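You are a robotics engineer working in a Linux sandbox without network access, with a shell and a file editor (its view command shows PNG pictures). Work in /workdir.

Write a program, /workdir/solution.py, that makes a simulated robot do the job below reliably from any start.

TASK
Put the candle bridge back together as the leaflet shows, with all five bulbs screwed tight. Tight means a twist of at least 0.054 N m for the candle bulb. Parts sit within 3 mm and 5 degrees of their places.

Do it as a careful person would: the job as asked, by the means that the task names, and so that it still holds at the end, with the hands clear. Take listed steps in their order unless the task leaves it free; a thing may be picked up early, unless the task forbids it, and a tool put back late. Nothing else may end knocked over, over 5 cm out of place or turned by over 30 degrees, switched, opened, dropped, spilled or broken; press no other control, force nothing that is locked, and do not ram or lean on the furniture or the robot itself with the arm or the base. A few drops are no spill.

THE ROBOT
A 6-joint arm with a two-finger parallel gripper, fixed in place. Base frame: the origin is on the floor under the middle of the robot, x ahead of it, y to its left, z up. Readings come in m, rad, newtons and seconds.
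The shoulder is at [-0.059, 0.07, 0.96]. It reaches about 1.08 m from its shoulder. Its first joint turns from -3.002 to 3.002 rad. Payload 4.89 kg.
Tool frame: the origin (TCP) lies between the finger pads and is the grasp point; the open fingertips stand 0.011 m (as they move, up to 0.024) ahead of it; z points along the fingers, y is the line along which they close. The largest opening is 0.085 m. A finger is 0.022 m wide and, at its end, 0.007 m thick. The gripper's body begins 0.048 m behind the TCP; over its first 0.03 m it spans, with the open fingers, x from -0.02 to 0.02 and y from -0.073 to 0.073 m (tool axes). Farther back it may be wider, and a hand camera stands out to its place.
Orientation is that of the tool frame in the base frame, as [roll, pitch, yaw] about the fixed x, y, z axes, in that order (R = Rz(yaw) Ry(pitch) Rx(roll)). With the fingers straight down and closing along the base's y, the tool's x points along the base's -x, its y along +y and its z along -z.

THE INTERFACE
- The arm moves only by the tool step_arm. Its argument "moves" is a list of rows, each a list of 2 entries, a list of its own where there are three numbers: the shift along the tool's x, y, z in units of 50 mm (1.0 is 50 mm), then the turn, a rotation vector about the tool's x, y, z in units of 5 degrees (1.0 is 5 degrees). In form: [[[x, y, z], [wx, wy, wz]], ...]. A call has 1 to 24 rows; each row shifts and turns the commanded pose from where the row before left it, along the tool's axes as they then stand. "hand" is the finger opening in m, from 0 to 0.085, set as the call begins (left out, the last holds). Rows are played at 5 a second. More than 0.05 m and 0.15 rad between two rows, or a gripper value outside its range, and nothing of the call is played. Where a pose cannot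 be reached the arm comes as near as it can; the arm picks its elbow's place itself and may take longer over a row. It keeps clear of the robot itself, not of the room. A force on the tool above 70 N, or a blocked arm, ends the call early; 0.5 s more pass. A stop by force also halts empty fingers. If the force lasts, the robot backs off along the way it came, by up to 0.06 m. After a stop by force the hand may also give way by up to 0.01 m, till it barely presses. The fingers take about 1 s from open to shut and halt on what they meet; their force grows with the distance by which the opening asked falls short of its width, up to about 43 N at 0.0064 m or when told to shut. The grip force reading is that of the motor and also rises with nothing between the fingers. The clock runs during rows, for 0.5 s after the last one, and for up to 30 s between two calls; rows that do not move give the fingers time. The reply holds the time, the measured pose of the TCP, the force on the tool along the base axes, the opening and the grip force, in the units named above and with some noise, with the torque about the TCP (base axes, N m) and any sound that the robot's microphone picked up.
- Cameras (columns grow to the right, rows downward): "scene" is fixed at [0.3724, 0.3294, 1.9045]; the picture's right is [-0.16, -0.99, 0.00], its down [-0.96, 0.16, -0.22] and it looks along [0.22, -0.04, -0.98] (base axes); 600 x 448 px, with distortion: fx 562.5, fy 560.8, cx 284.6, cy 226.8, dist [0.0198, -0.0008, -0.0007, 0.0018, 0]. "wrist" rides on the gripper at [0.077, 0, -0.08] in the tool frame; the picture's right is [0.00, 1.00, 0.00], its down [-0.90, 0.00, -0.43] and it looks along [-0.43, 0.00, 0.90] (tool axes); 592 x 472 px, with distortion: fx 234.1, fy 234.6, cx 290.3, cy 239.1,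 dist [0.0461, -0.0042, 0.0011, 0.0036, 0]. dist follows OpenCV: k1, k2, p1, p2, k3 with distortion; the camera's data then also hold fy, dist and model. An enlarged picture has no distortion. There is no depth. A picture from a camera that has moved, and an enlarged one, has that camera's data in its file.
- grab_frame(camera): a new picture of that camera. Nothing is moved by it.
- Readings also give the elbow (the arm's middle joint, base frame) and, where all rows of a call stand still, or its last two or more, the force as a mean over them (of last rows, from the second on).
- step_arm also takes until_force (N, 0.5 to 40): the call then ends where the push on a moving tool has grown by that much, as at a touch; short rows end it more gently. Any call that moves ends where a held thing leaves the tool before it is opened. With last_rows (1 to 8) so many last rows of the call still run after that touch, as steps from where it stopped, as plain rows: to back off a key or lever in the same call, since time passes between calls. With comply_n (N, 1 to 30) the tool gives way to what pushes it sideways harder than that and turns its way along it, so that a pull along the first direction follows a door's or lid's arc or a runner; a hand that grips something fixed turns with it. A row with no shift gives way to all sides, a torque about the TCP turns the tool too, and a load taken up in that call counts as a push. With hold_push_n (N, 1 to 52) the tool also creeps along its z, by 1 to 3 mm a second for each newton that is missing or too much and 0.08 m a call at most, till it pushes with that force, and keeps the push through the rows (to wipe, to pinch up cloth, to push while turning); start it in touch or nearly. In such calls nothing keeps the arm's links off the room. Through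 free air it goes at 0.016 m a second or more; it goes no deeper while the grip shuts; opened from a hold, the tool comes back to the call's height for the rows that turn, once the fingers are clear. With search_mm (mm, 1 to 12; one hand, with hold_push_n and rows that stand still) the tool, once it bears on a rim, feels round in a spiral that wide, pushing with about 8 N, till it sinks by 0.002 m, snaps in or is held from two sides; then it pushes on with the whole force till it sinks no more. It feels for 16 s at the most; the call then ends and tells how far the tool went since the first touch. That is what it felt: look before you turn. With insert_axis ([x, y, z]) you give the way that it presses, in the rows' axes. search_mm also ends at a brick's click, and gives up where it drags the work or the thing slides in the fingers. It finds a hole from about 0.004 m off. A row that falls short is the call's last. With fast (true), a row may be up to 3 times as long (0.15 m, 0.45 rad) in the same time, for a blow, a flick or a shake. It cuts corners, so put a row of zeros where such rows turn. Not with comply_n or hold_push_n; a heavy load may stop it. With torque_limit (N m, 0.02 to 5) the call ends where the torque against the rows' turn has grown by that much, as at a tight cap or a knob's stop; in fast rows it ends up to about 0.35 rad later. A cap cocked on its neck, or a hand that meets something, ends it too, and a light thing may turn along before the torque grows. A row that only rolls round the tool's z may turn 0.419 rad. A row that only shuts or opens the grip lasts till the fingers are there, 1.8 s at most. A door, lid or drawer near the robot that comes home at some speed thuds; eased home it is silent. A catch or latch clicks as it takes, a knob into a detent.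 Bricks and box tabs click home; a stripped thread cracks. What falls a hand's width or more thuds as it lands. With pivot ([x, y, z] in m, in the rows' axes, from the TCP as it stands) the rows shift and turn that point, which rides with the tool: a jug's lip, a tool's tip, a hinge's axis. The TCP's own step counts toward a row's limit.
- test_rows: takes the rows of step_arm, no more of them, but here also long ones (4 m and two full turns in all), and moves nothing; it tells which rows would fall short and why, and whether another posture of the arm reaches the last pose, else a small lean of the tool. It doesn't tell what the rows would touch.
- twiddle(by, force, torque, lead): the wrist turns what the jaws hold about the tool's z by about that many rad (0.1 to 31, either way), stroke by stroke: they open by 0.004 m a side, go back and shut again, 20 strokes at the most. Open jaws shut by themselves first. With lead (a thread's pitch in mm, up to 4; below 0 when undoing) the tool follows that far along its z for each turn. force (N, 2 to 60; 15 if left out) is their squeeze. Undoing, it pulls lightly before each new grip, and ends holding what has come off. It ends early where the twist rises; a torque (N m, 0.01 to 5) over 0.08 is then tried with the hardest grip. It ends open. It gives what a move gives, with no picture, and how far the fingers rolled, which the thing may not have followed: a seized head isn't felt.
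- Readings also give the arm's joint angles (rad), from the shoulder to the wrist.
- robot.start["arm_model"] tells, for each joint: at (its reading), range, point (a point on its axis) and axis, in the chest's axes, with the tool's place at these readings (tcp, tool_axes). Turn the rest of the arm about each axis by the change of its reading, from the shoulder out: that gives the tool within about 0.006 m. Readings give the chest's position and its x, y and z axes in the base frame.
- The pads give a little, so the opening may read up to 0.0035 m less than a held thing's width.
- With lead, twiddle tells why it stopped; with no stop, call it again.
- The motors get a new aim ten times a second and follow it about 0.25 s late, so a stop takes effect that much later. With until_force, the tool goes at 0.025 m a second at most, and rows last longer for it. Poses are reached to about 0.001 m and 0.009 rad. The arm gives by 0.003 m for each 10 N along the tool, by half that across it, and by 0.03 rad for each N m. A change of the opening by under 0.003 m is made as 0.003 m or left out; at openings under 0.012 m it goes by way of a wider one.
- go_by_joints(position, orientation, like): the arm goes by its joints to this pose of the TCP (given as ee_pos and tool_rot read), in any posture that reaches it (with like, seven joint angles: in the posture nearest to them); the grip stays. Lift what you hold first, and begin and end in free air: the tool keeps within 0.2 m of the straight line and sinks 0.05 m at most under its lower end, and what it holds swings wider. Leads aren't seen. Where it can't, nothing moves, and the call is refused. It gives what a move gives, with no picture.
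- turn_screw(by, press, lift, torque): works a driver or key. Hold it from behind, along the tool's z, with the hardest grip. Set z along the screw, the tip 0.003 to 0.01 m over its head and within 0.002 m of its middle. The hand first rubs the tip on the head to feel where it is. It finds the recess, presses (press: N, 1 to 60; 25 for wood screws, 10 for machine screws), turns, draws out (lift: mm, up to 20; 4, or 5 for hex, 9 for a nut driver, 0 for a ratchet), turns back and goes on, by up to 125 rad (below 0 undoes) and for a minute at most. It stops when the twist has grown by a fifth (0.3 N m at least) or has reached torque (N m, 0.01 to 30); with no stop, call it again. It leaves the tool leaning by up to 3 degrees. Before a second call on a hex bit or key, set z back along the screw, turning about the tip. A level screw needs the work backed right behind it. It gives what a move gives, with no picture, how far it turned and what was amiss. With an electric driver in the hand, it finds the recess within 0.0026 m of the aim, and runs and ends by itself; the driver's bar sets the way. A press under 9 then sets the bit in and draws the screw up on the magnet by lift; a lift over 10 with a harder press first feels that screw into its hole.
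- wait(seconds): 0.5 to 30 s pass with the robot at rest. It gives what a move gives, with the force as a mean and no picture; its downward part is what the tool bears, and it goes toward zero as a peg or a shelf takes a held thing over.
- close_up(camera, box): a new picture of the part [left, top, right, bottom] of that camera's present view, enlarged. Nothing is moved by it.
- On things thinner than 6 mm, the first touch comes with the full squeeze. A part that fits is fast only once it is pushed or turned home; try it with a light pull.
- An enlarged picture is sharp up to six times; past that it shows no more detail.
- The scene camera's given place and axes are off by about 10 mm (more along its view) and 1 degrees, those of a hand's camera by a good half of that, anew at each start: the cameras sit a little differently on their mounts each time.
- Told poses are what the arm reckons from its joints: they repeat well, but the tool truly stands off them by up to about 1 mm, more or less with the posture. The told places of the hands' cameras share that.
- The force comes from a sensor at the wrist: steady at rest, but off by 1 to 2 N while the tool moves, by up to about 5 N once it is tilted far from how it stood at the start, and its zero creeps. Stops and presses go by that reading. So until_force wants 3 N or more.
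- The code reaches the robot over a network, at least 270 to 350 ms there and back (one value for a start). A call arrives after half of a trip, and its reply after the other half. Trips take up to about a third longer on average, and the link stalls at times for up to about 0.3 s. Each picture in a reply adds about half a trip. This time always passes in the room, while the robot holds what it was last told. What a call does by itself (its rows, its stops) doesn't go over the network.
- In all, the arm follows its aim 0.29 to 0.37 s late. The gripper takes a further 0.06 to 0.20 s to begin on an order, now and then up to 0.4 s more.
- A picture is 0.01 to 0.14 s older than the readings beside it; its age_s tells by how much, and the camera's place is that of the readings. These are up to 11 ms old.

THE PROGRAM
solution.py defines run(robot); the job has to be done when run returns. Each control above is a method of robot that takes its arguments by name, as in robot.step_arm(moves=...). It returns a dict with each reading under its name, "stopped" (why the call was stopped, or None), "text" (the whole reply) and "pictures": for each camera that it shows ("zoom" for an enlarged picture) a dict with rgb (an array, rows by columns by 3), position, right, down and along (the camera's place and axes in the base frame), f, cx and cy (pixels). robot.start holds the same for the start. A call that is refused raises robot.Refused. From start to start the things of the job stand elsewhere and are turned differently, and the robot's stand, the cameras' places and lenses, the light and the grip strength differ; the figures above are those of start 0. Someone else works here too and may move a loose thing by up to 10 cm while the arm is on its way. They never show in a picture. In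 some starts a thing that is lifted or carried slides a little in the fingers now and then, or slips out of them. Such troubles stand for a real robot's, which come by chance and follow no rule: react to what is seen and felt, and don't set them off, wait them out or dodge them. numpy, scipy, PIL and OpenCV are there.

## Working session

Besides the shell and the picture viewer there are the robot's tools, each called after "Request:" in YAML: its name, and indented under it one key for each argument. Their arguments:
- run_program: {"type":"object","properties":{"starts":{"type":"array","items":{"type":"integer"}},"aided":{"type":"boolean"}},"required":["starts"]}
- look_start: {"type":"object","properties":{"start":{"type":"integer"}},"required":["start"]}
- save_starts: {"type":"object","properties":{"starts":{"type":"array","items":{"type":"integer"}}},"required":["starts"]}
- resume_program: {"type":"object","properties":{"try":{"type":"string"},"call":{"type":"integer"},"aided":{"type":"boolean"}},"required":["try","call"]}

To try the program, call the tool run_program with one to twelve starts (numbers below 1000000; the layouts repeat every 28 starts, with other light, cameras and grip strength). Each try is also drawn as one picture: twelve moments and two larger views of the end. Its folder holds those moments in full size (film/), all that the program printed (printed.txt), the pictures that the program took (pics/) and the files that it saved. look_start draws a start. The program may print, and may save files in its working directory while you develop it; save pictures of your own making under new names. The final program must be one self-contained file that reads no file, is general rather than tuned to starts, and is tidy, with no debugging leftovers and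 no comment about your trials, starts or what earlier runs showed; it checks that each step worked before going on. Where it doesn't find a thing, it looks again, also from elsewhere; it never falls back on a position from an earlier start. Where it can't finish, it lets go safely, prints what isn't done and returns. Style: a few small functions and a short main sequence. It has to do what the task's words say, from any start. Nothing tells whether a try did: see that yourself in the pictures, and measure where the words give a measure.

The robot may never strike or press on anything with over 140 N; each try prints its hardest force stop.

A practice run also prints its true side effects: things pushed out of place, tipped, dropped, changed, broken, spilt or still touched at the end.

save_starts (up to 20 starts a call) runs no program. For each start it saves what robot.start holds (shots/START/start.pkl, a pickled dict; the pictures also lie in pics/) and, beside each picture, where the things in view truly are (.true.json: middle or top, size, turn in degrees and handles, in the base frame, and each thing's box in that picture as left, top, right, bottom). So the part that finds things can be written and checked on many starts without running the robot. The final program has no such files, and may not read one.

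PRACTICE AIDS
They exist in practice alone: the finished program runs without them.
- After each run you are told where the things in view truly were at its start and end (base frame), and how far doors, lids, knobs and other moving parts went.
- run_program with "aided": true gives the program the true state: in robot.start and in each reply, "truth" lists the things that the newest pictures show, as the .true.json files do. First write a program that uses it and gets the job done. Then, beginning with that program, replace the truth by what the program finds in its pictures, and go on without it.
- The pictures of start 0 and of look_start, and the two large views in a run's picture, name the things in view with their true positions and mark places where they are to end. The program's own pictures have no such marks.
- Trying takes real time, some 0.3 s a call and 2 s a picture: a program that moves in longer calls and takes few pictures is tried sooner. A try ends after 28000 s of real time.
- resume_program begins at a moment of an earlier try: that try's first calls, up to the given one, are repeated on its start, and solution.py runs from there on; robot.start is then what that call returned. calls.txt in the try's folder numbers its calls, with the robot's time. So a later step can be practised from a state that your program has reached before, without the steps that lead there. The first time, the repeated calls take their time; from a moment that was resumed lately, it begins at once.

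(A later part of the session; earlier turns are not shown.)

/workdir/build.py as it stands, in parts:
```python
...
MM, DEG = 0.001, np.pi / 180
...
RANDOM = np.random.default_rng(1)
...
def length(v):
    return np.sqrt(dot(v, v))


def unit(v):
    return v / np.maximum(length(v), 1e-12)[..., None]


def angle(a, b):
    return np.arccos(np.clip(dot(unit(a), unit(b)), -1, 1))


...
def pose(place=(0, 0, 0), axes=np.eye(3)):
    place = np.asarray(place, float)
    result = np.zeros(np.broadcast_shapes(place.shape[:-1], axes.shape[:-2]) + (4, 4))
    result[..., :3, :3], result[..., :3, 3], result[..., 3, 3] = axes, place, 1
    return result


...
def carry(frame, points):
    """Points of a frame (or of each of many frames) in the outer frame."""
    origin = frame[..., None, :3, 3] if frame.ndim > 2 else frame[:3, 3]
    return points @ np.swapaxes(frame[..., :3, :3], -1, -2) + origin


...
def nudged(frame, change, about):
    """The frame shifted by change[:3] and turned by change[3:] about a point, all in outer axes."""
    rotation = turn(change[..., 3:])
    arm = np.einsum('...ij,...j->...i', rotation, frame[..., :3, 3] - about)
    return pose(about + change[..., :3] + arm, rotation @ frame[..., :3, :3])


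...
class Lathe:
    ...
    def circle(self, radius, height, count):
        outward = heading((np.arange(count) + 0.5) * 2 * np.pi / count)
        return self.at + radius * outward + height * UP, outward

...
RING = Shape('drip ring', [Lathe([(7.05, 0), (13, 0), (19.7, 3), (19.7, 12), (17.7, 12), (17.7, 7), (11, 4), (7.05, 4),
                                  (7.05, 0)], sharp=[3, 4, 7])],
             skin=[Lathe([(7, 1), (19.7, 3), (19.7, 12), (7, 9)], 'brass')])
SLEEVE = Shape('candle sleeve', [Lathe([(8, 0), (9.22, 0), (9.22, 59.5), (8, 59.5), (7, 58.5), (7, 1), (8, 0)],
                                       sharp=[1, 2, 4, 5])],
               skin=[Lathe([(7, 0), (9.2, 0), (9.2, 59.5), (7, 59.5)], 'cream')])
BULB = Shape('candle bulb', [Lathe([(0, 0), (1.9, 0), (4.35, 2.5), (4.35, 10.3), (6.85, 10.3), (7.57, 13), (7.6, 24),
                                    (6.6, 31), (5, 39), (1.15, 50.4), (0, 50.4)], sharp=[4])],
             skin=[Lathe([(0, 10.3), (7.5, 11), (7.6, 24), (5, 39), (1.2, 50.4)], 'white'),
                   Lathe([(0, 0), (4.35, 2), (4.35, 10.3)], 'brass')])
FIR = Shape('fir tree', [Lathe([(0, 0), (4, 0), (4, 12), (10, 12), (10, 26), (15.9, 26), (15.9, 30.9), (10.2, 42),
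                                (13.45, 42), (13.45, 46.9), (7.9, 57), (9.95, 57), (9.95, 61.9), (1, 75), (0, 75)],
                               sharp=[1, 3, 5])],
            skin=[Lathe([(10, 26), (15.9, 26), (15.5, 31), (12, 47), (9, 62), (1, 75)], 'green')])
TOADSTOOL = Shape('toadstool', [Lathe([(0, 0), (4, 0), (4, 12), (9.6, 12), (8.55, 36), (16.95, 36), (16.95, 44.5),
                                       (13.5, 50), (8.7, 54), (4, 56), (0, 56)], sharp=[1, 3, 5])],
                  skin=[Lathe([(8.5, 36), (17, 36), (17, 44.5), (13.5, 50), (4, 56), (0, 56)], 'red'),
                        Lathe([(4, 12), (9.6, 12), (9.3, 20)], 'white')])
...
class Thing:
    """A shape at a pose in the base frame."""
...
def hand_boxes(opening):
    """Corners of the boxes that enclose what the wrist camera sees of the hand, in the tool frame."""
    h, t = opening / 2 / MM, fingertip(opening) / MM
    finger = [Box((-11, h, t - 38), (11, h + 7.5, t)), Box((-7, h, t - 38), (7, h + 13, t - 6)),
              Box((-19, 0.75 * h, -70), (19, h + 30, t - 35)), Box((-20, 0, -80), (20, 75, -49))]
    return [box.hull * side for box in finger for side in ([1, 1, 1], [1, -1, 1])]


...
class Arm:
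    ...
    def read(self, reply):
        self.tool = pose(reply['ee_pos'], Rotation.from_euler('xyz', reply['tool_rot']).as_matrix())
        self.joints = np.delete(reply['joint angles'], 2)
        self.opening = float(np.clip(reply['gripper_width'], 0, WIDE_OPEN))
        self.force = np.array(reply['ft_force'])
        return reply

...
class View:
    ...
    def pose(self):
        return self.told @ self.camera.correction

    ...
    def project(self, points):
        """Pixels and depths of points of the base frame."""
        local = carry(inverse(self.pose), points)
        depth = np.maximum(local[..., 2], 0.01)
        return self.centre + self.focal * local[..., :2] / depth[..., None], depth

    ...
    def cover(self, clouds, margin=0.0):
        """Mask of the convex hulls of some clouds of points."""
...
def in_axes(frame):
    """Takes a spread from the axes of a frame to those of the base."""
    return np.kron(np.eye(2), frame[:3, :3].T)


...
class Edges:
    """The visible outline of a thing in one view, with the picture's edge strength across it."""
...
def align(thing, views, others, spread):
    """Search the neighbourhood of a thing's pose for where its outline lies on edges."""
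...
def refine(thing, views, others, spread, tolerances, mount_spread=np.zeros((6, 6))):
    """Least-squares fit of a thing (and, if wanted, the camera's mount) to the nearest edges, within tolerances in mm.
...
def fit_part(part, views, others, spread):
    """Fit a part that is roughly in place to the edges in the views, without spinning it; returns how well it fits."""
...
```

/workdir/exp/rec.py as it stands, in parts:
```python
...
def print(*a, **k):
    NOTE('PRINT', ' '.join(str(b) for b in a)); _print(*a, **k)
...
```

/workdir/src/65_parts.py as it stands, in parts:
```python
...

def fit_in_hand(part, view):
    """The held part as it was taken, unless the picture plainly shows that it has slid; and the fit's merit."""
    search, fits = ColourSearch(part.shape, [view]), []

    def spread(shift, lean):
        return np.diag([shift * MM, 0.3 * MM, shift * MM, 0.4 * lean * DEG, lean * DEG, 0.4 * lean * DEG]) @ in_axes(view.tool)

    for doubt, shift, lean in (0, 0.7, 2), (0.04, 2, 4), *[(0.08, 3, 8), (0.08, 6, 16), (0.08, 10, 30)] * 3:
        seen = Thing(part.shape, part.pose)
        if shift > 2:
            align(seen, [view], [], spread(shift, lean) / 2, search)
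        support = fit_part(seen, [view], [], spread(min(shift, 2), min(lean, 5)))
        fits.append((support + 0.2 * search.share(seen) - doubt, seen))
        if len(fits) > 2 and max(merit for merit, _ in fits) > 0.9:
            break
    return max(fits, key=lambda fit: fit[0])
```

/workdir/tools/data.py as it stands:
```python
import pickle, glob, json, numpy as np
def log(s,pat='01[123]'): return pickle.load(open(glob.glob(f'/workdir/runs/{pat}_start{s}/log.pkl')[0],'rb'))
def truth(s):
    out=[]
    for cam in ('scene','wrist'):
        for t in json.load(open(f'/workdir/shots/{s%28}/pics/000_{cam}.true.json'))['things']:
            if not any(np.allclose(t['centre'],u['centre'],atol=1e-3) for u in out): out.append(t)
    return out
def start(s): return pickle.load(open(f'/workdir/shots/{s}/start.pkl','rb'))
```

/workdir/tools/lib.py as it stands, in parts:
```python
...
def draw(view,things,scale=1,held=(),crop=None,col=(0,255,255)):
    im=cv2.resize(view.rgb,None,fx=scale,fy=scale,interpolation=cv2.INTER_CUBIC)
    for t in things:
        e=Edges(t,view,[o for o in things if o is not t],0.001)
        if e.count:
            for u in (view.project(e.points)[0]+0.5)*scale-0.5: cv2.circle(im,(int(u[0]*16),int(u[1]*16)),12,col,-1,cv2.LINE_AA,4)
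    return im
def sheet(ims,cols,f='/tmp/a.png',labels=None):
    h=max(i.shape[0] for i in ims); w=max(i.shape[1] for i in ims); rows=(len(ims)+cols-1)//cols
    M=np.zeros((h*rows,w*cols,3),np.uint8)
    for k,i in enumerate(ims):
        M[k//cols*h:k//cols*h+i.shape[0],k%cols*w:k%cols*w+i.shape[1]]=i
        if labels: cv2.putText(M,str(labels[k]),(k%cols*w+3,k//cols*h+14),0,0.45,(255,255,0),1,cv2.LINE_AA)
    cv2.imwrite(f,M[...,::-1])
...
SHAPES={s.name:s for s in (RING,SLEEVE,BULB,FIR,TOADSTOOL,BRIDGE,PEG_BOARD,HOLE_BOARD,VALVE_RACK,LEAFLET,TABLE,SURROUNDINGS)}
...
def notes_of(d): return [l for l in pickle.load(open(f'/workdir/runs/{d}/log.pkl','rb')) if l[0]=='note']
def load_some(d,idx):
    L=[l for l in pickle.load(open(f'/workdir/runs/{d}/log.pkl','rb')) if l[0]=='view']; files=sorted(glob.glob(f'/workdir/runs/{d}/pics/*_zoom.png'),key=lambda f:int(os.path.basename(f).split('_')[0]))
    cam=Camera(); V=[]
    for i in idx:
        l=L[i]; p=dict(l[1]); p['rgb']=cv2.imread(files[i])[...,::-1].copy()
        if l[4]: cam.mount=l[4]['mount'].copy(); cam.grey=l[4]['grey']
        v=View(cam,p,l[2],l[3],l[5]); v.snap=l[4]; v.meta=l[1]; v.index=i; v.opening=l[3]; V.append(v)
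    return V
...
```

```bash
cd /workdir && cat tools/lib.py; cat /tmp/t6.py; cat exp/rec.py; cat tools/sum.sh; cat tools/build.sh; ls runs | tail -30; nproc
```

```text
import glob, sys, time, pickle, os
exec(compile('\n'.join(open(f).read() for f in sorted(glob.glob('/workdir/src/*.py'))),'/workdir/build.py','exec'))
open('/workdir/build.py','w').write('\n'.join(open(f).read() for f in sorted(glob.glob('/workdir/src/*.py'))))
sys.path.insert(0,'/workdir/tools')
from data import *
np.set_printoptions(suppress=True,linewidth=160,precision=3)
def draw(view,things,scale=1,held=(),crop=None,col=(0,255,255)):
    im=cv2.resize(view.rgb,None,fx=scale,fy=scale,interpolation=cv2.INTER_CUBIC)
    for t in things:
        e=Edges(t,view,[o for o in things if o is not t],0.001)
        if e.count:
            for u in (view.project(e.points)[0]+0.5)*scale-0.5: cv2.circle(im,(int(u[0]*16),int(u[1]*16)),12,col,-1,cv2.LINE_AA,4)
    return im
def sheet(ims,cols,f='/tmp/a.png',labels=None):
    h=max(i.shape[0] for i in ims); w=max(i.shape[1] for i in ims); rows=(len(ims)+cols-1)//cols
    M=np.zeros((h*rows,w*cols,3),np.uint8)
    for k,i in enumerate(ims):
        M[k//cols*h:k//cols*h+i.shape[0],k%cols*w:k%cols*w+i.shape[1]]=i
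        if labels: cv2.putText(M,str(labels[k]),(k%cols*w+3,k//cols*h+14),0,0.45,(255,255,0),1,cv2.LINE_AA)
    cv2.imwrite(f,M[...,::-1])
def oldviews(L,cam,tag='tile'):
    return [View(cam,l['pic'],pose(l['p'],l['R']),l['w']) for l in L if l['tag']==tag or tag is None]
def fulls(L,cam):
    F=[]
    for l in L:
        if l['tag']=='full':
            p=dict(l['pic']); K=np.array([[p['f'],0,p['cx']],[0,p['fy'],p['cy']],[0,0,1]]); K2=K.copy(); K2[0,0]=K2[1,1]=p['f']=p['f']*1.06
            p['rgb']=cv2.undistort(p['rgb'],K,np.array(p['dist']),None,K2); F.append(View(cam,p,pose(l['p'],l['R']),0.085))
    return F
def ortho(v,T,x0,x1,y0,y1,r,z=0):
    g=np.stack(np.meshgrid(np.arange(x0,x1,r),np.arange(y1,y0,-r),[z]),-1)[:,:,0]*MM
    uv=v.project(carry(T,g))[0].astype(np.float32); return cv2.remap(v.rgb,uv,None,cv2.INTER_LINEAR),cv2.remap(v.free,uv,None,cv2.INTER_LINEAR)
def ticks(o,x0,x1,y0,y1,r,step=100):
    for x in range(int(np.ceil(x0/step))*step,int(x1),step): u=int((x-x0)/r); cv2.line(o,(u,0),(u,8),(0,255,255)); cv2.putText(o,str(x),(u+2,18),0,0.35,(255,255,0))
    for y in range(int(np.ceil(y0/step))*step,int(y1),step): u=int((y1-y)/r); cv2.line(o,(0,u),(8,u),(0,255,255)); cv2.putText(o,str(y),(10,u+4),0,0.35,(255,255,0))
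    return o
SHAPES={s.name:s for s in (RING,SLEEVE,BULB,FIR,TOADSTOOL,BRIDGE,PEG_BOARD,HOLE_BOARD,VALVE_RACK,LEAFLET,TABLE,SURROUNDINGS)}
def load(d,cam=None):
    """views (with .snap) and end snapshot of a run folder"""
    L=pickle.load(open(f'/workdir/runs/{d}/log.pkl','rb')); files=sorted(glob.glob(f'/workdir/runs/{d}/pics/*_zoom.png'),key=lambda f:int(os.path.basename(f).split('_')[0]))
    cam=cam or Camera(); V=[]
    for l,f in zip([l for l in L if l[0]=='view'],files):
        p=dict(l[1]); p['rgb']=cv2.imread(f)[...,::-1].copy(); v=View(cam,p,l[2],l[3],*l[5:6]); v.snap=l[4]; v.meta=l[1]; V.append(v)
    end=L[-1][1]
    if end: cam.mount=end['mount'].copy(); cam.grey=end['grey']
    return V,end
def things_of(snap,key='fixed'): return [Thing(SHAPES[n],p.copy()) for n,p in snap[key]]
def classes(v):
    im=np.zeros(v.rgb.shape,np.float32)
    for n,c in (('brass',(255,160,0)),('cream',(0,200,255)),('white',(255,255,255)),('green',(0,255,0)),('red',(255,0,0))):
        im+=np.maximum(v.colour(n),0)[...,None]*np.array(c)
    return np.uint8(np.clip(im,0,255))
def recal(d):
    V,end=load(d); s=V[3].snap; V[0].camera.mount=s['mount'].copy(); T=things_of(s); bridge=T[0]; before=bridge.pose
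    calibrate(bridge,V[3:9],[T[4]])
    for t in T[1:5]: t.pose=bridge.pose@inverse(before)@t.pose; settle(t,V[:9],T[:5])
    f=T[3].pose@TABLE_FROM_RACK; f[2,3]=bridge.pose[2,3]; T[5].pose=T[6].pose=f
    return V,T
def recal(d):
    V,end=load(d); s=V[3].snap; V[0].camera.mount=s['mount'].copy(); T=things_of(s); bridge=T[0]; before=bridge.pose
    calibrate(bridge,V[3:9],[T[4]])
    for t in T[1:5]: t.pose=bridge.pose@inverse(before)@t.pose
    settle(T[4],V[:9],T[:1]); T[1:4]=[settle_either_way(b.shape,b.pose,V[:9],[T[0],T[4]])[1] for b in T[1:4]]
    if carry(inverse(T[3].pose),bridge.middle)[0]>0: T[3].pose=T[3].pose@pose(axes=turn(np.pi*UP))
    f=T[3].pose@TABLE_FROM_RACK; f[2,3]=bridge.pose[2,3]; T[5].pose=T[6].pose=f
    return V,T
def report(st,dbg,found,all=True):
    tr=truth(st)
    for p,m1,m2,sh,gap,m in dbg:
        c=[t for t in tr if t['name']==p.shape.name]; e=min(c,key=lambda t:length(t['centre']-p.middle)) if c else None
        d=(p.middle-e['centre'])*1e3 if e else None; near=e and length(d)<25; tilt=angle(p.axis,UP)/DEG
        if not all and p in found and max(m1,m2)>0.85 and (not near or (length(d)<4 and (abs(tilt-e['tilt'])<7 or abs(180-tilt-e['tilt'])<7 and p.shape is SLEEVE))): continue
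        if not all and p not in found and max(m1,m2)<0.55 and not near: continue
        print('%s %-13s %.2f %.2f sh %5.2f gap %4.1f m %4.1f tilt %3.0f'%('+' if p in found else '-',p.shape.name,m1,m2,sh,gap*1e3,m,tilt), ('err %s tilt %d'%(np.round(d,1),e['tilt'])) if near else np.round(p.middle,3))
def close_sets(sts=(0,9,1,21),run='017'):
    """(start, part, its four close views, others)"""
    out=[]
    for st in sts:
        V,end=load(f'{run}_start{st}'); T=things_of(end); L=things_of(end,'loose')
        for k,p in enumerate(L):
            C=V[15+4*k:19+4*k]; out.append((st,p,C,T[:6]+[q for q in L if q is not p]))
    return out
def notes_of(d): return [l for l in pickle.load(open(f'/workdir/runs/{d}/log.pkl','rb')) if l[0]=='note']
def load_some(d,idx):
    L=[l for l in pickle.load(open(f'/workdir/runs/{d}/log.pkl','rb')) if l[0]=='view']; files=sorted(glob.glob(f'/workdir/runs/{d}/pics/*_zoom.png'),key=lambda f:int(os.path.basename(f).split('_')[0]))
    cam=Camera(); V=[]
    for i in idx:
        l=L[i]; p=dict(l[1]); p['rgb']=cv2.imread(files[i])[...,::-1].copy()
        if l[4]: cam.mount=l[4]['mount'].copy(); cam.grey=l[4]['grey']
        v=View(cam,p,l[2],l[3],l[5]); v.snap=l[4]; v.meta=l[1]; v.index=i; v.opening=l[3]; V.append(v)
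    return V
def noted(d,i):
    out=[]
    for n in notes_of(d):
        if n[2]==i and n[1] in('held','bridge','sits','pre'): out.append(Thing(SHAPES[n[3][0][0]],n[3][0][1]))
        if n[2] in(i,i+1) and n[1]=='inspect': out+=[Thing(SHAPES[a],b) for a,b in n[3][1]]
    return out
def show(d,idx,cols=3,size=440,f='/tmp/a.png',marks=True):
    ims=[]
    for v in load_some(d,idx):
        im=draw(v,noted(d,v.index) if marks else [],2,held=[]) ; 
        if marks and v.snap and v.snap['held']: im=draw(v,T:=noted(d,v.index),2,held=[t for t in T if t.shape is not BRIDGE])
        ims.append(cv2.resize(im,(size,int(size*im.shape[0]/im.shape[1])),interpolation=cv2.INTER_AREA))
    sheet(ims,cols,f,list(idx))
def NOTE(*a): pass
def topview(things,centre,half=0.12,px=440,tools=(),opening=0.02):
    im=np.full((px,px,3),60,np.uint8); f=lambda p:np.int32(np.column_stack([px/2-(p[:,1]-centre[1])*px/2/half,px/2-(p[:,0]-centre[0])*px/2/half])*16)
    cols=dict(wood=(170,130,80),red=(170,40,40))
    P=[(carry(t.pose,p.hull),t,p) for t in things if t.shape not in(TABLE,SURROUNDINGS) for p in t.shape.pieces]
    for h,t,p in sorted(P,key=lambda a:a[0][:,2].max()):
        c={RING:(220,180,40),SLEEVE:(240,230,190),BULB:(255,255,255),FIR:(30,140,50),TOADSTOOL:(255,60,60)}.get(t.shape) or cols.get(p.colour,(120,120,160))
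        H=cv2.convexHull(f(h)); cv2.fillConvexPoly(im,H,c,cv2.LINE_AA,4); cv2.polylines(im,[H],True,(0,0,0),1,cv2.LINE_AA,4)
        if t.shape is BULB: cv2.circle(im,tuple(f(t.pose[None,:3,3])[0]),40,(200,150,0),-1,cv2.LINE_AA,4)
    for T in tools:
        B=hand_boxes(opening)
        for b in B[:4]: cv2.polylines(im,[cv2.convexHull(f(carry(T,b)))],True,(0,255,255),1,cv2.LINE_AA,4)
    return im
exec(open('/workdir/tools/lib.py').read())
C=[]
for d in ['023_start1','023_start10','023_start20','023_start9']:
    out=[]
    for n in notes_of(d):
        if n[1]=='held':
            v=load_some(d,[n[2]])[0]; C.append((d,v,Thing(SHAPES[n[3][0][0]],n[3][0][1]),max(n[3][1])))
            if length(n[3][2])>1.5 or n[3][3]>2.5: out.append('%d %s %s %.1f'%(n[2],n[3][0][0][-5:],np.round(n[3][2],1),n[3][3]))
    print(d,out)
def edge_map(view):
    tones=view.smooth/view.camera.grey; level=cv2.GaussianBlur(tones,(0,0),3)+0.05; light=tones**2.2
    return np.concatenate([cv2.Sobel(light,cv2.CV_32F,*k,scale=0.25)/level**1.7 for k in((1,0),(0,1))],-1).astype(np.float32)
def wide(part,view,shift,lean,starts,keep=3):
    sp=lambda shift,lean:np.diag([shift*MM,0.2*MM,shift*MM,0.3*lean*DEG*(part.shape is RING),lean*DEG,0.3*lean*DEG*(part.shape is RING)])@in_axes(view.tool)
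    fits=[]
    for k in range(starts):
        s=Thing(part.shape,nudged(part.pose,RANDOM.standard_normal(6)@sp(shift,lean),view.tool[:3,3]))
        align(s,[view],[],sp(2,4)); fits.append((refine(s,[view],[],sp(3,8),(2,1.5,1)),s))
    fits=sorted(fits,key=lambda f:-f[0])[:keep]; out=[]
    for _,s in fits:
        for k in range(3): sup=fit_part(s,[view],[],sp(1.5,4)+np.eye(6)*[0,0,0,.01,.01,.01])
        out.append((sup,s))
    return max(out,key=lambda f:f[0])
R=np.random.default_rng(0); res={}
for d,v,seen,m in []:
    if m<0.6: continue
    sp=lambda shift,lean:np.diag([shift*MM,0.1*MM,shift*MM,0,lean*DEG,0])@in_axes(v.tool)
    for size in (3,6):
        ch=R.standard_normal(6)@sp(size,2.5*size); p0=Thing(seen.shape,nudged(seen.pose,ch,v.tool[:3,3]))
        t=time.time(); sup,s=wide(p0,v,5,12,30)
        res.setdefault((seen.shape.name,size),[]).append((length((s.pose[:3,3]-seen.pose[:3,3])[:2])/MM,angle(s.axis,seen.axis)/DEG,sup-m,time.time()-t))
for k in sorted(res): print(k,' '.join('%.1f/%.0f/%+.2f'%r[:3] for r in res[k]),'%.1fs'%res[k][0][3])
ims=[]
for d,v,seen,m in [c for c in C if c[2].shape is BULB and c[0].endswith('9')][-3:]:
    sup,s=wide(seen,v,5,12,100); print(v.index,m,sup,(s.pose[:3,3]-seen.pose[:3,3])@v.tool[:3,:3]/MM,angle(s.axis,seen.axis)/DEG)
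    ims+=[draw(v,[t],2)[:,380:800] for t in(seen,s)]
sheet(ims[2:],4)


# ---- development recorder
import pickle, time, traceback
LOG = []; NOTES = []; CALLS = [0]; T0 = time.time()
np.set_printoptions(suppress=True, precision=2, linewidth=200)
_vi = View.__init__
def _init(self, camera, picture, tool, opening, distance):
    _vi(self, camera, picture, tool, opening, distance)
    self.index = sum(1 for l in LOG if l[0] == 'view')
    LOG.append(('view', {k: v for k, v in picture.items() if k != 'rgb'}, tool, opening, snapshot(), distance))
View.__init__ = _init
JOB = [None]
def snapshot():
    j = JOB[0]
    if j is None or j.table is None: return None
    d = lambda t: (t.shape.name, t.pose.copy())
    return dict(mount=j.arm.camera.mount.copy(), grey=j.arm.camera.grey, fixed=[d(t) for t in [j.bridge, *j.boards, j.leaflet, *j.furniture, *j.seated(j.bridge)]], loose=[d(t) for t in j.loose],
                held=j.held and j.held.name, grip=j.grip.copy(), joints=j.arm.joints, filled=[SEATS.index(s) for s in j.filled], failed=list(j.failed), calls=CALLS[0])
def _plain(a):
    if isinstance(a, Thing): return (a.shape.name, a.pose.copy())
    if isinstance(a, Grasp): return dict(a._asdict())
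    if isinstance(a, Seat): return str(a)
    if isinstance(a, list): return [_plain(b) for b in a]
    return a
def _text(a):
    if isinstance(a, Thing): return '<%s %s t%d>' % (a.shape.name.split()[-1], np.round(a.middle * 1e3).astype(int), angle(a.axis, UP) / DEG + .5)
    if isinstance(a, Grasp): return 'cost %.1f tilt %d/%d w %.1f+%.1f' % (a.cost, tilt(a.frame @ a.grip) / DEG + .5, tilt(a.grip) / DEG + .5, a.width * 1e3, (a.opening - a.width) * 500)
    if isinstance(a, list): return '[' + ' '.join(_text(b) for b in a) + ']'
    if isinstance(a, float): return '%.2f' % a
    if isinstance(a, np.ndarray): return '(' + ' '.join('%.2f' % v for v in a.ravel()) + ')'
    if isinstance(a, str): return a.split('; the commanded')[0].replace('the force on the tool changed by as much as was asked', 'FORCE')[:160]
    return str(a)
def NOTE(tag, *args):
    n = sum(1 for l in LOG if l[0] == 'view') - 1
    LOG.append(('note', tag, n, [_plain(a) for a in args]))
    with open('notes.txt', 'a') as f: f.write('v%d c%d %s %s\n' % (n, CALLS[0], tag, ' '.join(_text(a) for a in args)))
_print = print
def print(*a, **k):
    NOTE('PRINT', ' '.join(str(b) for b in a)); _print(*a, **k)
class _Counted:
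    def __init__(self, robot): self._r = robot
    def __getattr__(self, name):
        a = getattr(self._r, name)
        if name in ('start', 'Refused'): return a
        def call(**k):
            CALLS[0] += 1
            return a(**k)
        return call
_ji = Job.__init__
def _jinit(self, robot):
    _ji(self, robot); JOB[0] = self
Job.__init__ = _jinit
def dump():
    LOG.append(('end', snapshot())); pickle.dump(LOG, open('log.pkl', 'wb'))
def recorded(main):
    def run(robot):
        try: main(_Counted(robot))
        except Exception: NOTE('CRASH', traceback.format_exc()); traceback.print_exc()
        dump(); _print('real %.0f cpu %.0f calls %d' % (time.time() - T0, time.process_time(), CALLS[0]))
    return run
run = recorded(run)
#!/bin/bash
# summary of a batch: tools/sum.sh RUN
cd /workdir; for d in runs/$1_start*; do echo "== $d $(grep -c ' insert ' $d/notes.txt) ins $(grep -c ' feel ' $d/notes.txt) feel $(grep -c ' aside ' $d/notes.txt) aside $(grep -c ' survey ' $d/notes.txt) surveys"; grep -E " (PRINT|CRASH|sweep) " $d/notes.txt | cut -c1-${2:-170}; done
#!/bin/bash
cd /workdir; python3 - "$@" <<'P'
import glob,sys
s='\n'.join(open(f).read() for f in sorted(glob.glob('src/*.py')))
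for f in sys.argv[1:]: s+='\n'+open(f).read()
compile(s,'solution.py','exec'); open('solution.py','w').write(s)
P
013_start26
013_start27
014_start0
014_start10
014_start20
014_start23
015_start0
015_start10
016_start0
017_start0
017_start1
017_start21
017_start9
018_start0
018_start21
018_start23
018_start9
019_start0
020_start0
020_start10
020_start2
020_start20
021_start2
021_start4
022_start2
022_start4
023_start1
023_start10
023_start20
023_start9
2
```

```bash
cd /workdir && cat > /tmp/t7.py <<'E'
exec(open('/workdir/tools/lib.py').read())
C=[]
for d in ['023_start1','023_start10','023_start9']:
    for n in notes_of(d):
        if n[1]=='held' and n[3][0][0]=='candle bulb':
            v=load_some(d,[n[2]])[0]; C.append((d,v,Thing(SHAPES[n[3][0][0]],n[3][0][1]),n[3][1]))
print(len(C))
# rectified pictures: plane through the bulb's axis, facing the eye
ims=[];lab=[]
for d,v,s,m in C[::2][:12]:
    z=s.axis; e=unit(v.eye-s.middle); x=unit(np.cross(z,e))
    r=0.1
    g=np.stack(np.meshgrid(np.arange(-14,14,r),np.arange(56,-4,-r)),-1)*MM
    P=s.pose[:3,3]+g[...,:1]*x+g[...,1:]*z
    im=cv2.remap(v.rgb,v.project(P)[0].astype(np.float32),None,cv2.INTER_CUBIC)
    im=np.uint8(255*(im/255.)**0.7)
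    ims.append(im); lab.append('%s v%d %d'%(d[9:],v.index,angle(z,e)/DEG))
sheet(ims,6,labels=lab)
E
python3 /tmp/t7.py
```

```text
15
```

View /tmp/a.png

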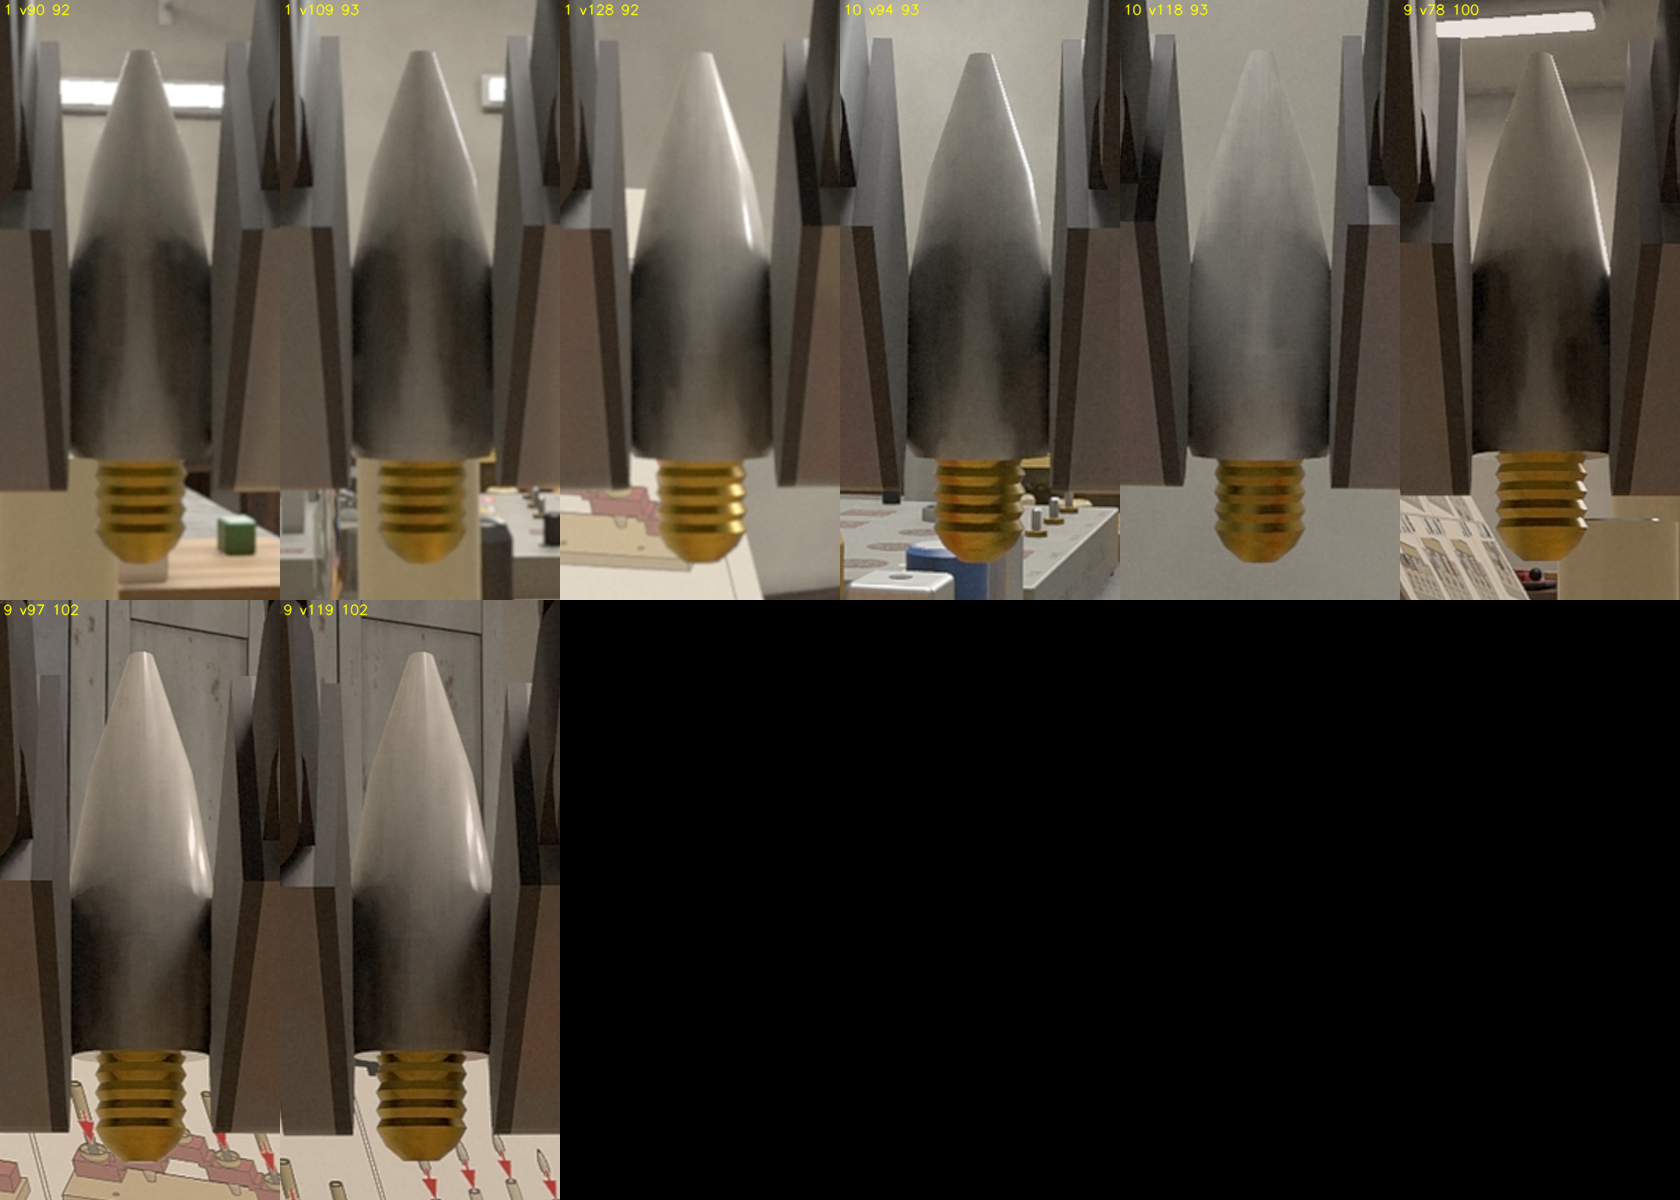

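```bash
cd /workdir && cat > /tmp/t8.py <<'E'
exec(open('/workdir/tools/lib.py').read())
C=[]
for d in ['023_start1','023_start10','023_start9']:
    for n in notes_of(d):
        if n[1] in('pre','sits') and n[3][0][0]=='candle bulb':
            v=load_some(d,[n[2]])[0]; C.append((d,v,Thing(SHAPES[n[3][0][0]],n[3][0][1]),n[3][1]))
C.sort(key=lambda c:-np.sin(angle(c[2].axis,c[1].eye-c[2].middle))**3*c[1].focal/length(c[1].eye-c[2].middle))
ims=[];lab=[]
for d,v,s,m in C[:6]:
    z=s.axis; e=unit(v.eye-s.middle); x=unit(np.cross(z,e))
    r=0.1
    g=np.stack(np.meshgrid(np.arange(-14,14,r),np.arange(56,-4,-r)),-1)*MM
    P=s.pose[:3,3]+g[...,:1]*x+g[...,1:]*z
    im=cv2.remap(v.rgb,v.project(P)[0].astype(np.float32),None,cv2.INTER_CUBIC)
    im=np.uint8(255*(im/255.)**0.7)
    for rr,zz in BULB.pieces[0].profile/MM:
        cv2.circle(im,(int(140+rr*10),int(560-zz*10)),2,(255,0,0),-1)
    ims.append(im); lab.append('%s v%d %d'%(d[9:],v.index,angle(z,e)/DEG))
sheet(ims,6,labels=lab)
E
python3 /tmp/t8.py
```

```text
(no output)
```

View /tmp/a.png

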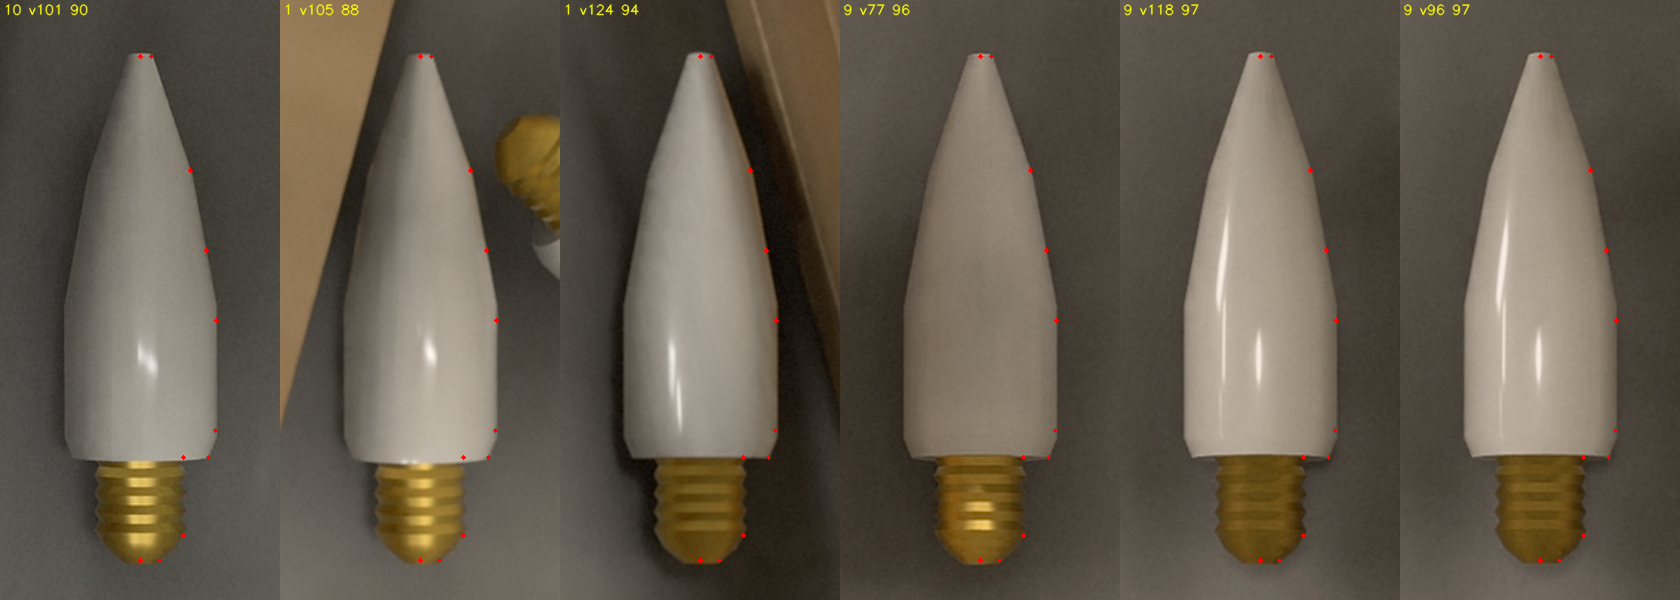

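```bash
cd /workdir && cat > /tmp/t9.py <<'E'
exec(open('/workdir/tools/lib.py').read())
C=[]
for d in ['023_start1','023_start10','023_start20','023_start9']:
    for n in notes_of(d):
        if n[1]=='held':
            v=load_some(d,[n[2]])[0]; s=Thing(SHAPES[n[3][0][0]],n[3][0][1]); C.append((d,v,s,max(n[3][1])))
W={RING:0.039,SLEEVE:0.018,BULB:0.0148,FIR:0.0315,TOADSTOOL:0.0335}
def masked(v,s,m=0.5):
    op=W[s.shape]
    v.free[:]=1
    v.free[v.cover([carry(v.tool,b) for b in hand_boxes(op)[:4]],m*MM)>0]=0
if __name__=='__main__':
  res={}
  ims=[]
  for d,v,s,m in C:
    sp=lambda shift,lean:np.diag([shift*MM,0.3*MM,shift*MM,0.4*lean*DEG,lean*DEG,0.4*lean*DEG])@in_axes(v.tool)
    a=Thing(s.shape,s.pose); s1=fit_part(a,[v],[],sp(0.7,2)); n1=Edges(a,v,[],0.001).count
    masked(v,s)
    b=Thing(s.shape,s.pose); s2=fit_part(b,[v],[],sp(0.7,2)); n2=Edges(b,v,[],0.001).count
    res.setdefault(s.shape.name,[]).append('%.2f/%.2f(%.1f,%.0f)'%(s1,s2,length(a.pose[:3,3]-b.pose[:3,3])/MM,angle(a.axis,b.axis)/DEG))
    if len(res[s.shape.name])==2 or (d.endswith('t1') and v.index==44):
        im=draw(v,[b],1); im[v.free==0]//=2; ims.append(im); print(s.shape.name,n1,n2)
  for k in res: print(k,' '.join(res[k]))
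  sheet(ims,3)
E
python3 /tmp/t9.py
```

```text
drip ring 124 97
drip ring 124 105
candle sleeve 84 52
candle bulb 60 45
fir tree 111 95
toadstool 82 65
drip ring 0.89/0.92(0.1,0) 0.90/0.90(0.1,0) 0.89/0.89(0.1,0) 0.90/0.89(0.2,0) 0.86/0.90(0.1,0) 0.39/0.35(0.1,0) 0.88/0.89(0.1,0) 0.85/0.84(0.1,0) 0.90/0.91(0.1,0) 0.91/0.93(0.3,0) 0.97/1.00(0.0,0) 0.84/0.83(0.1,0) 0.86/0.87(0.0,0) 0.87/0.87(0.1,0) 0.95/0.97(0.1,0) 0.91/0.97(0.0,0) 0.88/0.88(0.1,0) 0.90/0.91(0.2,0) 0.86/0.87(0.0,0) 0.83/0.85(0.0,0) 0.86/0.88(0.3,0) 0.81/0.82(0.1,0) 0.88/0.90(0.3,0) 0.91/0.94(0.0,0)
candle sleeve 0.71/0.76(0.3,0) 0.85/0.89(0.0,0) 0.87/0.90(0.5,0) 0.80/0.83(0.0,0) 0.83/0.89(0.5,0) 0.94/0.99(0.5,0) 0.89/0.94(0.6,0) 0.94/0.94(0.2,0) 0.91/0.94(0.6,0) 0.77/0.78(1.1,0) 0.90/0.95(0.4,0) 0.85/0.93(0.3,0) 0.84/0.87(0.5,0) 0.79/0.83(0.3,0) 0.73/0.74(0.4,0) 0.90/0.95(0.3,0) 0.89/0.90(0.4,0) 0.89/0.89(0.3,0) 0.87/0.84(0.0,0) 0.78/0.84(0.1,0)
candle bulb 0.84/0.87(0.4,0) 0.93/1.00(0.1,0) 0.94/0.97(0.3,0) 0.93/0.96(0.3,0) 0.85/0.85(0.2,0) 0.89/0.86(0.4,0) 0.96/0.97(0.2,0) 0.89/0.89(0.2,0) 0.79/0.78(0.1,0) 0.96/0.96(0.1,0) 0.93/0.99(0.0,0) 0.97/0.99(0.5,0) 0.91/0.95(0.2,0) 0.93/0.98(0.1,0) 0.94/0.98(0.1,0) 0.93/0.98(0.2,0) 0.92/0.96(0.1,0)
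fir tree 0.79/0.80(0.0,0) 0.81/0.82(0.0,0) 0.84/0.85(0.0,0) 0.78/0.79(0.0,0) 0.90/0.91(0.3,0) 0.89/0.90(0.1,0)
toadstool 0.89/0.88(0.2,0) 0.68/0.72(0.1,0) 0.83/0.86(0.2,0)
```

View /tmp/a.png

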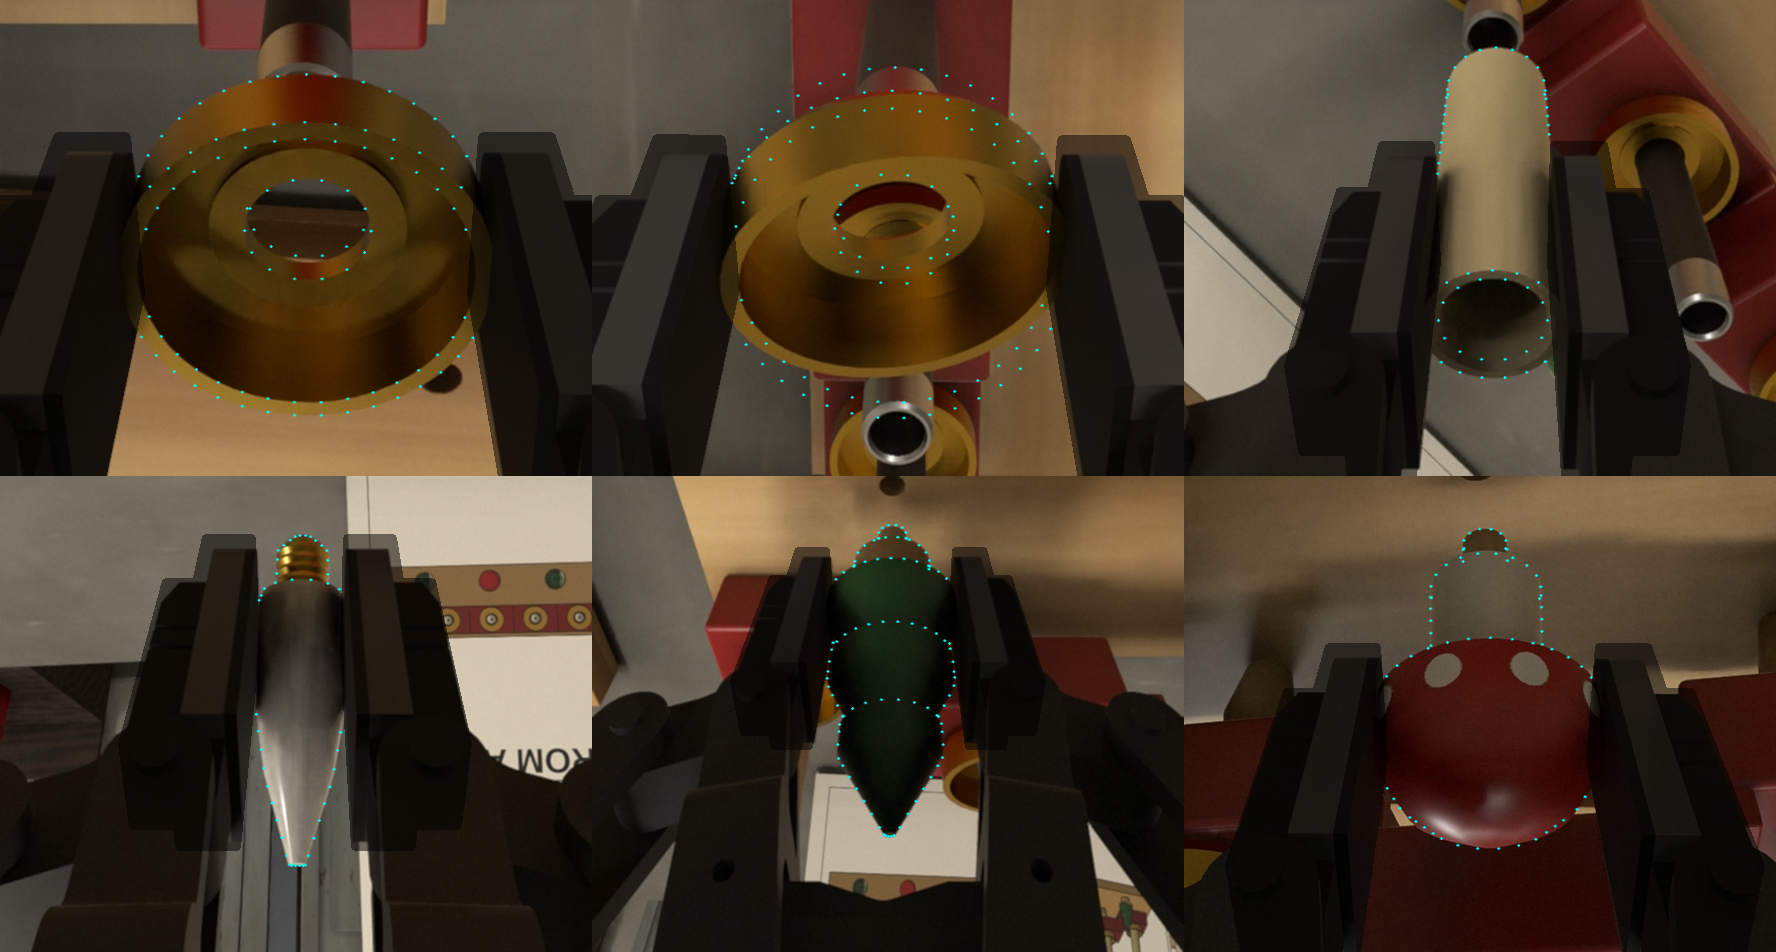

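```bash
cd /workdir && python3 - <<'E'
import re
p='src/65_parts.py'; s=open(p).read()
i=s.index('def fit_in_hand')
s=s[:i]+'''def fit_in_hand(part, view):
    """How well the held part fits a picture, and the part: as it was taken, unless it has plainly slid in the fingers."""
    rocking = 0.3 if part.shape is RING else 0.1

    def spread(shift, lean):
        return np.diag([shift * MM, 0.3 * MM, shift * MM, *np.array([rocking, 1, rocking]) * lean * DEG]) @ in_axes(view.tool)

    def rough(frame):
        seen = Thing(part.shape, frame)
        align(seen, [view], [], spread(2, 4))
        return refine(seen, [view], [], spread(3, 8), (2, 1.5, 1)), seen

    def polished(seen, rounds, doubt):
        supports = [fit_part(seen, [view], [], spread(1.5, 4)) for _ in range(rounds)]
        return supports[-1] - doubt, seen

    fits = [polished(Thing(part.shape, part.pose), 1, 0)]
    if fits[0][0] < 0.85:
        slid = nudged(part.pose, RANDOM.standard_normal((100, 6)) @ spread(5, 12), view.tool[:3, 3])
        fits += [polished(seen, 3, 0.08) for _, seen in sorted(map(rough, slid), key=lambda fit: -fit[0])[:4]]
    return max(fits, key=lambda fit: fit[0])
'''
open(p,'w').write(s)
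E
cat > /tmp/t10.py <<'E'
__name__='x'
exec(open('/tmp/t9.py').read())
R=np.random.default_rng(0); res={}
for d,v,seen,m in C:
    masked(v,seen)
    if m<0.6:
        sup,s=fit_in_hand(seen,v); print('odd',d,v.index,sup,angle(s.axis,seen.axis)/DEG); cv2.imwrite('/tmp/b.png',draw(v,[s],1)[...,::-1]); continue
    if len(res.get((seen.shape.name,0),[]))>=12: continue
    sp=lambda shift,lean:np.diag([shift*MM,0.1*MM,shift*MM,0,lean*DEG,0])@in_axes(v.tool)
    for size in (0,2,5):
        ch=R.standard_normal(6)@sp(size,2.5*size); p0=Thing(seen.shape,nudged(seen.pose,ch,v.tool[:3,3]))
        t=time.time(); sup,s=fit_in_hand(p0,v)
        dd=s.pose[:3,3]-seen.pose[:3,3]
        res.setdefault((seen.shape.name,size),[]).append((length(np.cross(dd,seen.axis))/MM,angle(s.axis,seen.axis)/DEG,sup,time.time()-t))
for k in sorted(res): print(k,' '.join('%.1f/%.0f/%.2f'%r[:3] for r in res[k]),'%.1fs'%max(r[3] for r in res[k]))
E
python3 /tmp/t10.py
```

```text
odd 023_start1 44 0.7374705638168653 27.090854494810667
('candle bulb', 0) 0.4/0/0.89 0.1/0/1.00 0.3/0/0.97 0.8/1/0.97 0.6/1/0.87 0.3/0/0.87 0.3/0/0.96 0.2/0/0.89 0.2/0/0.78 0.1/0/0.96 0.3/0/0.99 0.3/0/0.99 1.1s
('candle bulb', 2) 0.4/1/0.89 0.1/0/0.92 0.4/0/0.89 0.8/1/0.97 0.6/1/0.78 0.9/2/0.83 0.6/0/0.97 0.1/0/0.89 0.1/1/0.77 0.1/0/0.88 5.3/6/0.94 0.2/0/0.99 1.3s
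('candle bulb', 5) 1.4/2/0.86 0.1/0/1.00 0.5/0/0.89 0.8/1/0.88 0.6/1/0.79 0.2/0/0.80 5.2/12/0.90 0.3/0/0.82 0.4/1/0.71 0.1/0/0.88 0.3/0/0.91 0.3/0/0.92 1.3s
('candle sleeve', 0) 0.1/0/0.76 0.1/0/0.89 0.3/0/0.89 0.1/0/0.83 0.2/0/0.90 0.2/0/0.99 0.3/0/0.94 0.1/0/0.94 0.3/0/0.94 0.5/0/0.78 0.2/0/0.95 0.2/0/0.92 1.0s
('candle sleeve', 2) 0.2/0/0.76 0.0/0/0.89 0.3/0/0.82 0.1/0/0.78 0.2/0/0.90 0.2/0/0.91 0.3/0/0.86 0.1/0/0.94 0.3/0/0.92 0.4/0/0.78 0.1/0/0.88 0.1/0/0.92 1.0s
('candle sleeve', 5) 0.2/0/0.68 0.1/0/0.81 0.3/0/0.82 0.1/0/0.78 0.2/0/0.84 0.2/0/0.91 0.5/0/0.93 0.1/0/0.87 0.3/0/0.86 0.4/0/0.70 0.2/0/0.88 0.2/0/0.85 1.0s
('drip ring', 0) 0.0/0/0.92 0.0/0/0.90 0.1/0/0.89 0.1/0/0.89 0.0/0/0.89 0.1/0/0.87 0.0/0/0.84 0.0/0/0.90 0.2/0/0.93 0.0/0/1.00 0.1/0/0.83 0.1/0/0.87 1.2s
('drip ring', 2) 0.0/0/0.91 0.0/0/0.90 0.1/0/0.81 0.1/0/0.86 0.0/0/0.90 0.0/0/0.88 0.0/0/0.77 0.0/0/0.91 0.2/0/0.86 0.0/0/0.92 0.2/1/0.83 0.0/0/0.86 1.3s
('drip ring', 5) 0.0/0/0.86 0.1/0/0.83 0.1/0/0.80 0.1/0/0.82 0.1/0/0.83 0.0/0/0.88 0.0/0/0.77 0.0/0/0.82 0.2/0/0.86 0.0/0/0.92 0.2/1/0.78 0.1/0/0.81 1.3s
('fir tree', 0) 0.0/0/0.80 0.0/0/0.83 0.0/0/0.85 0.0/0/0.79 0.1/0/0.91 0.0/0/0.89 1.7s
('fir tree', 2) 0.1/0/0.80 0.0/0/0.82 0.0/0/0.78 0.4/0/0.77 0.1/0/0.91 0.1/0/0.82 1.6s
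('fir tree', 5) 0.1/0/0.80 0.1/0/0.82 0.0/0/0.78 0.0/0/0.73 0.1/0/0.84 0.1/0/0.89 1.6s
('toadstool', 0) 0.2/0/0.88 0.1/0/0.73 0.2/0/0.86 1.1s
('toadstool', 2) 0.3/0/0.89 0.4/0/0.73 0.4/0/0.87 1.2s
('toadstool', 5) 0.3/0/0.81 0.1/0/0.65 0.2/0/0.79 1.3s
```

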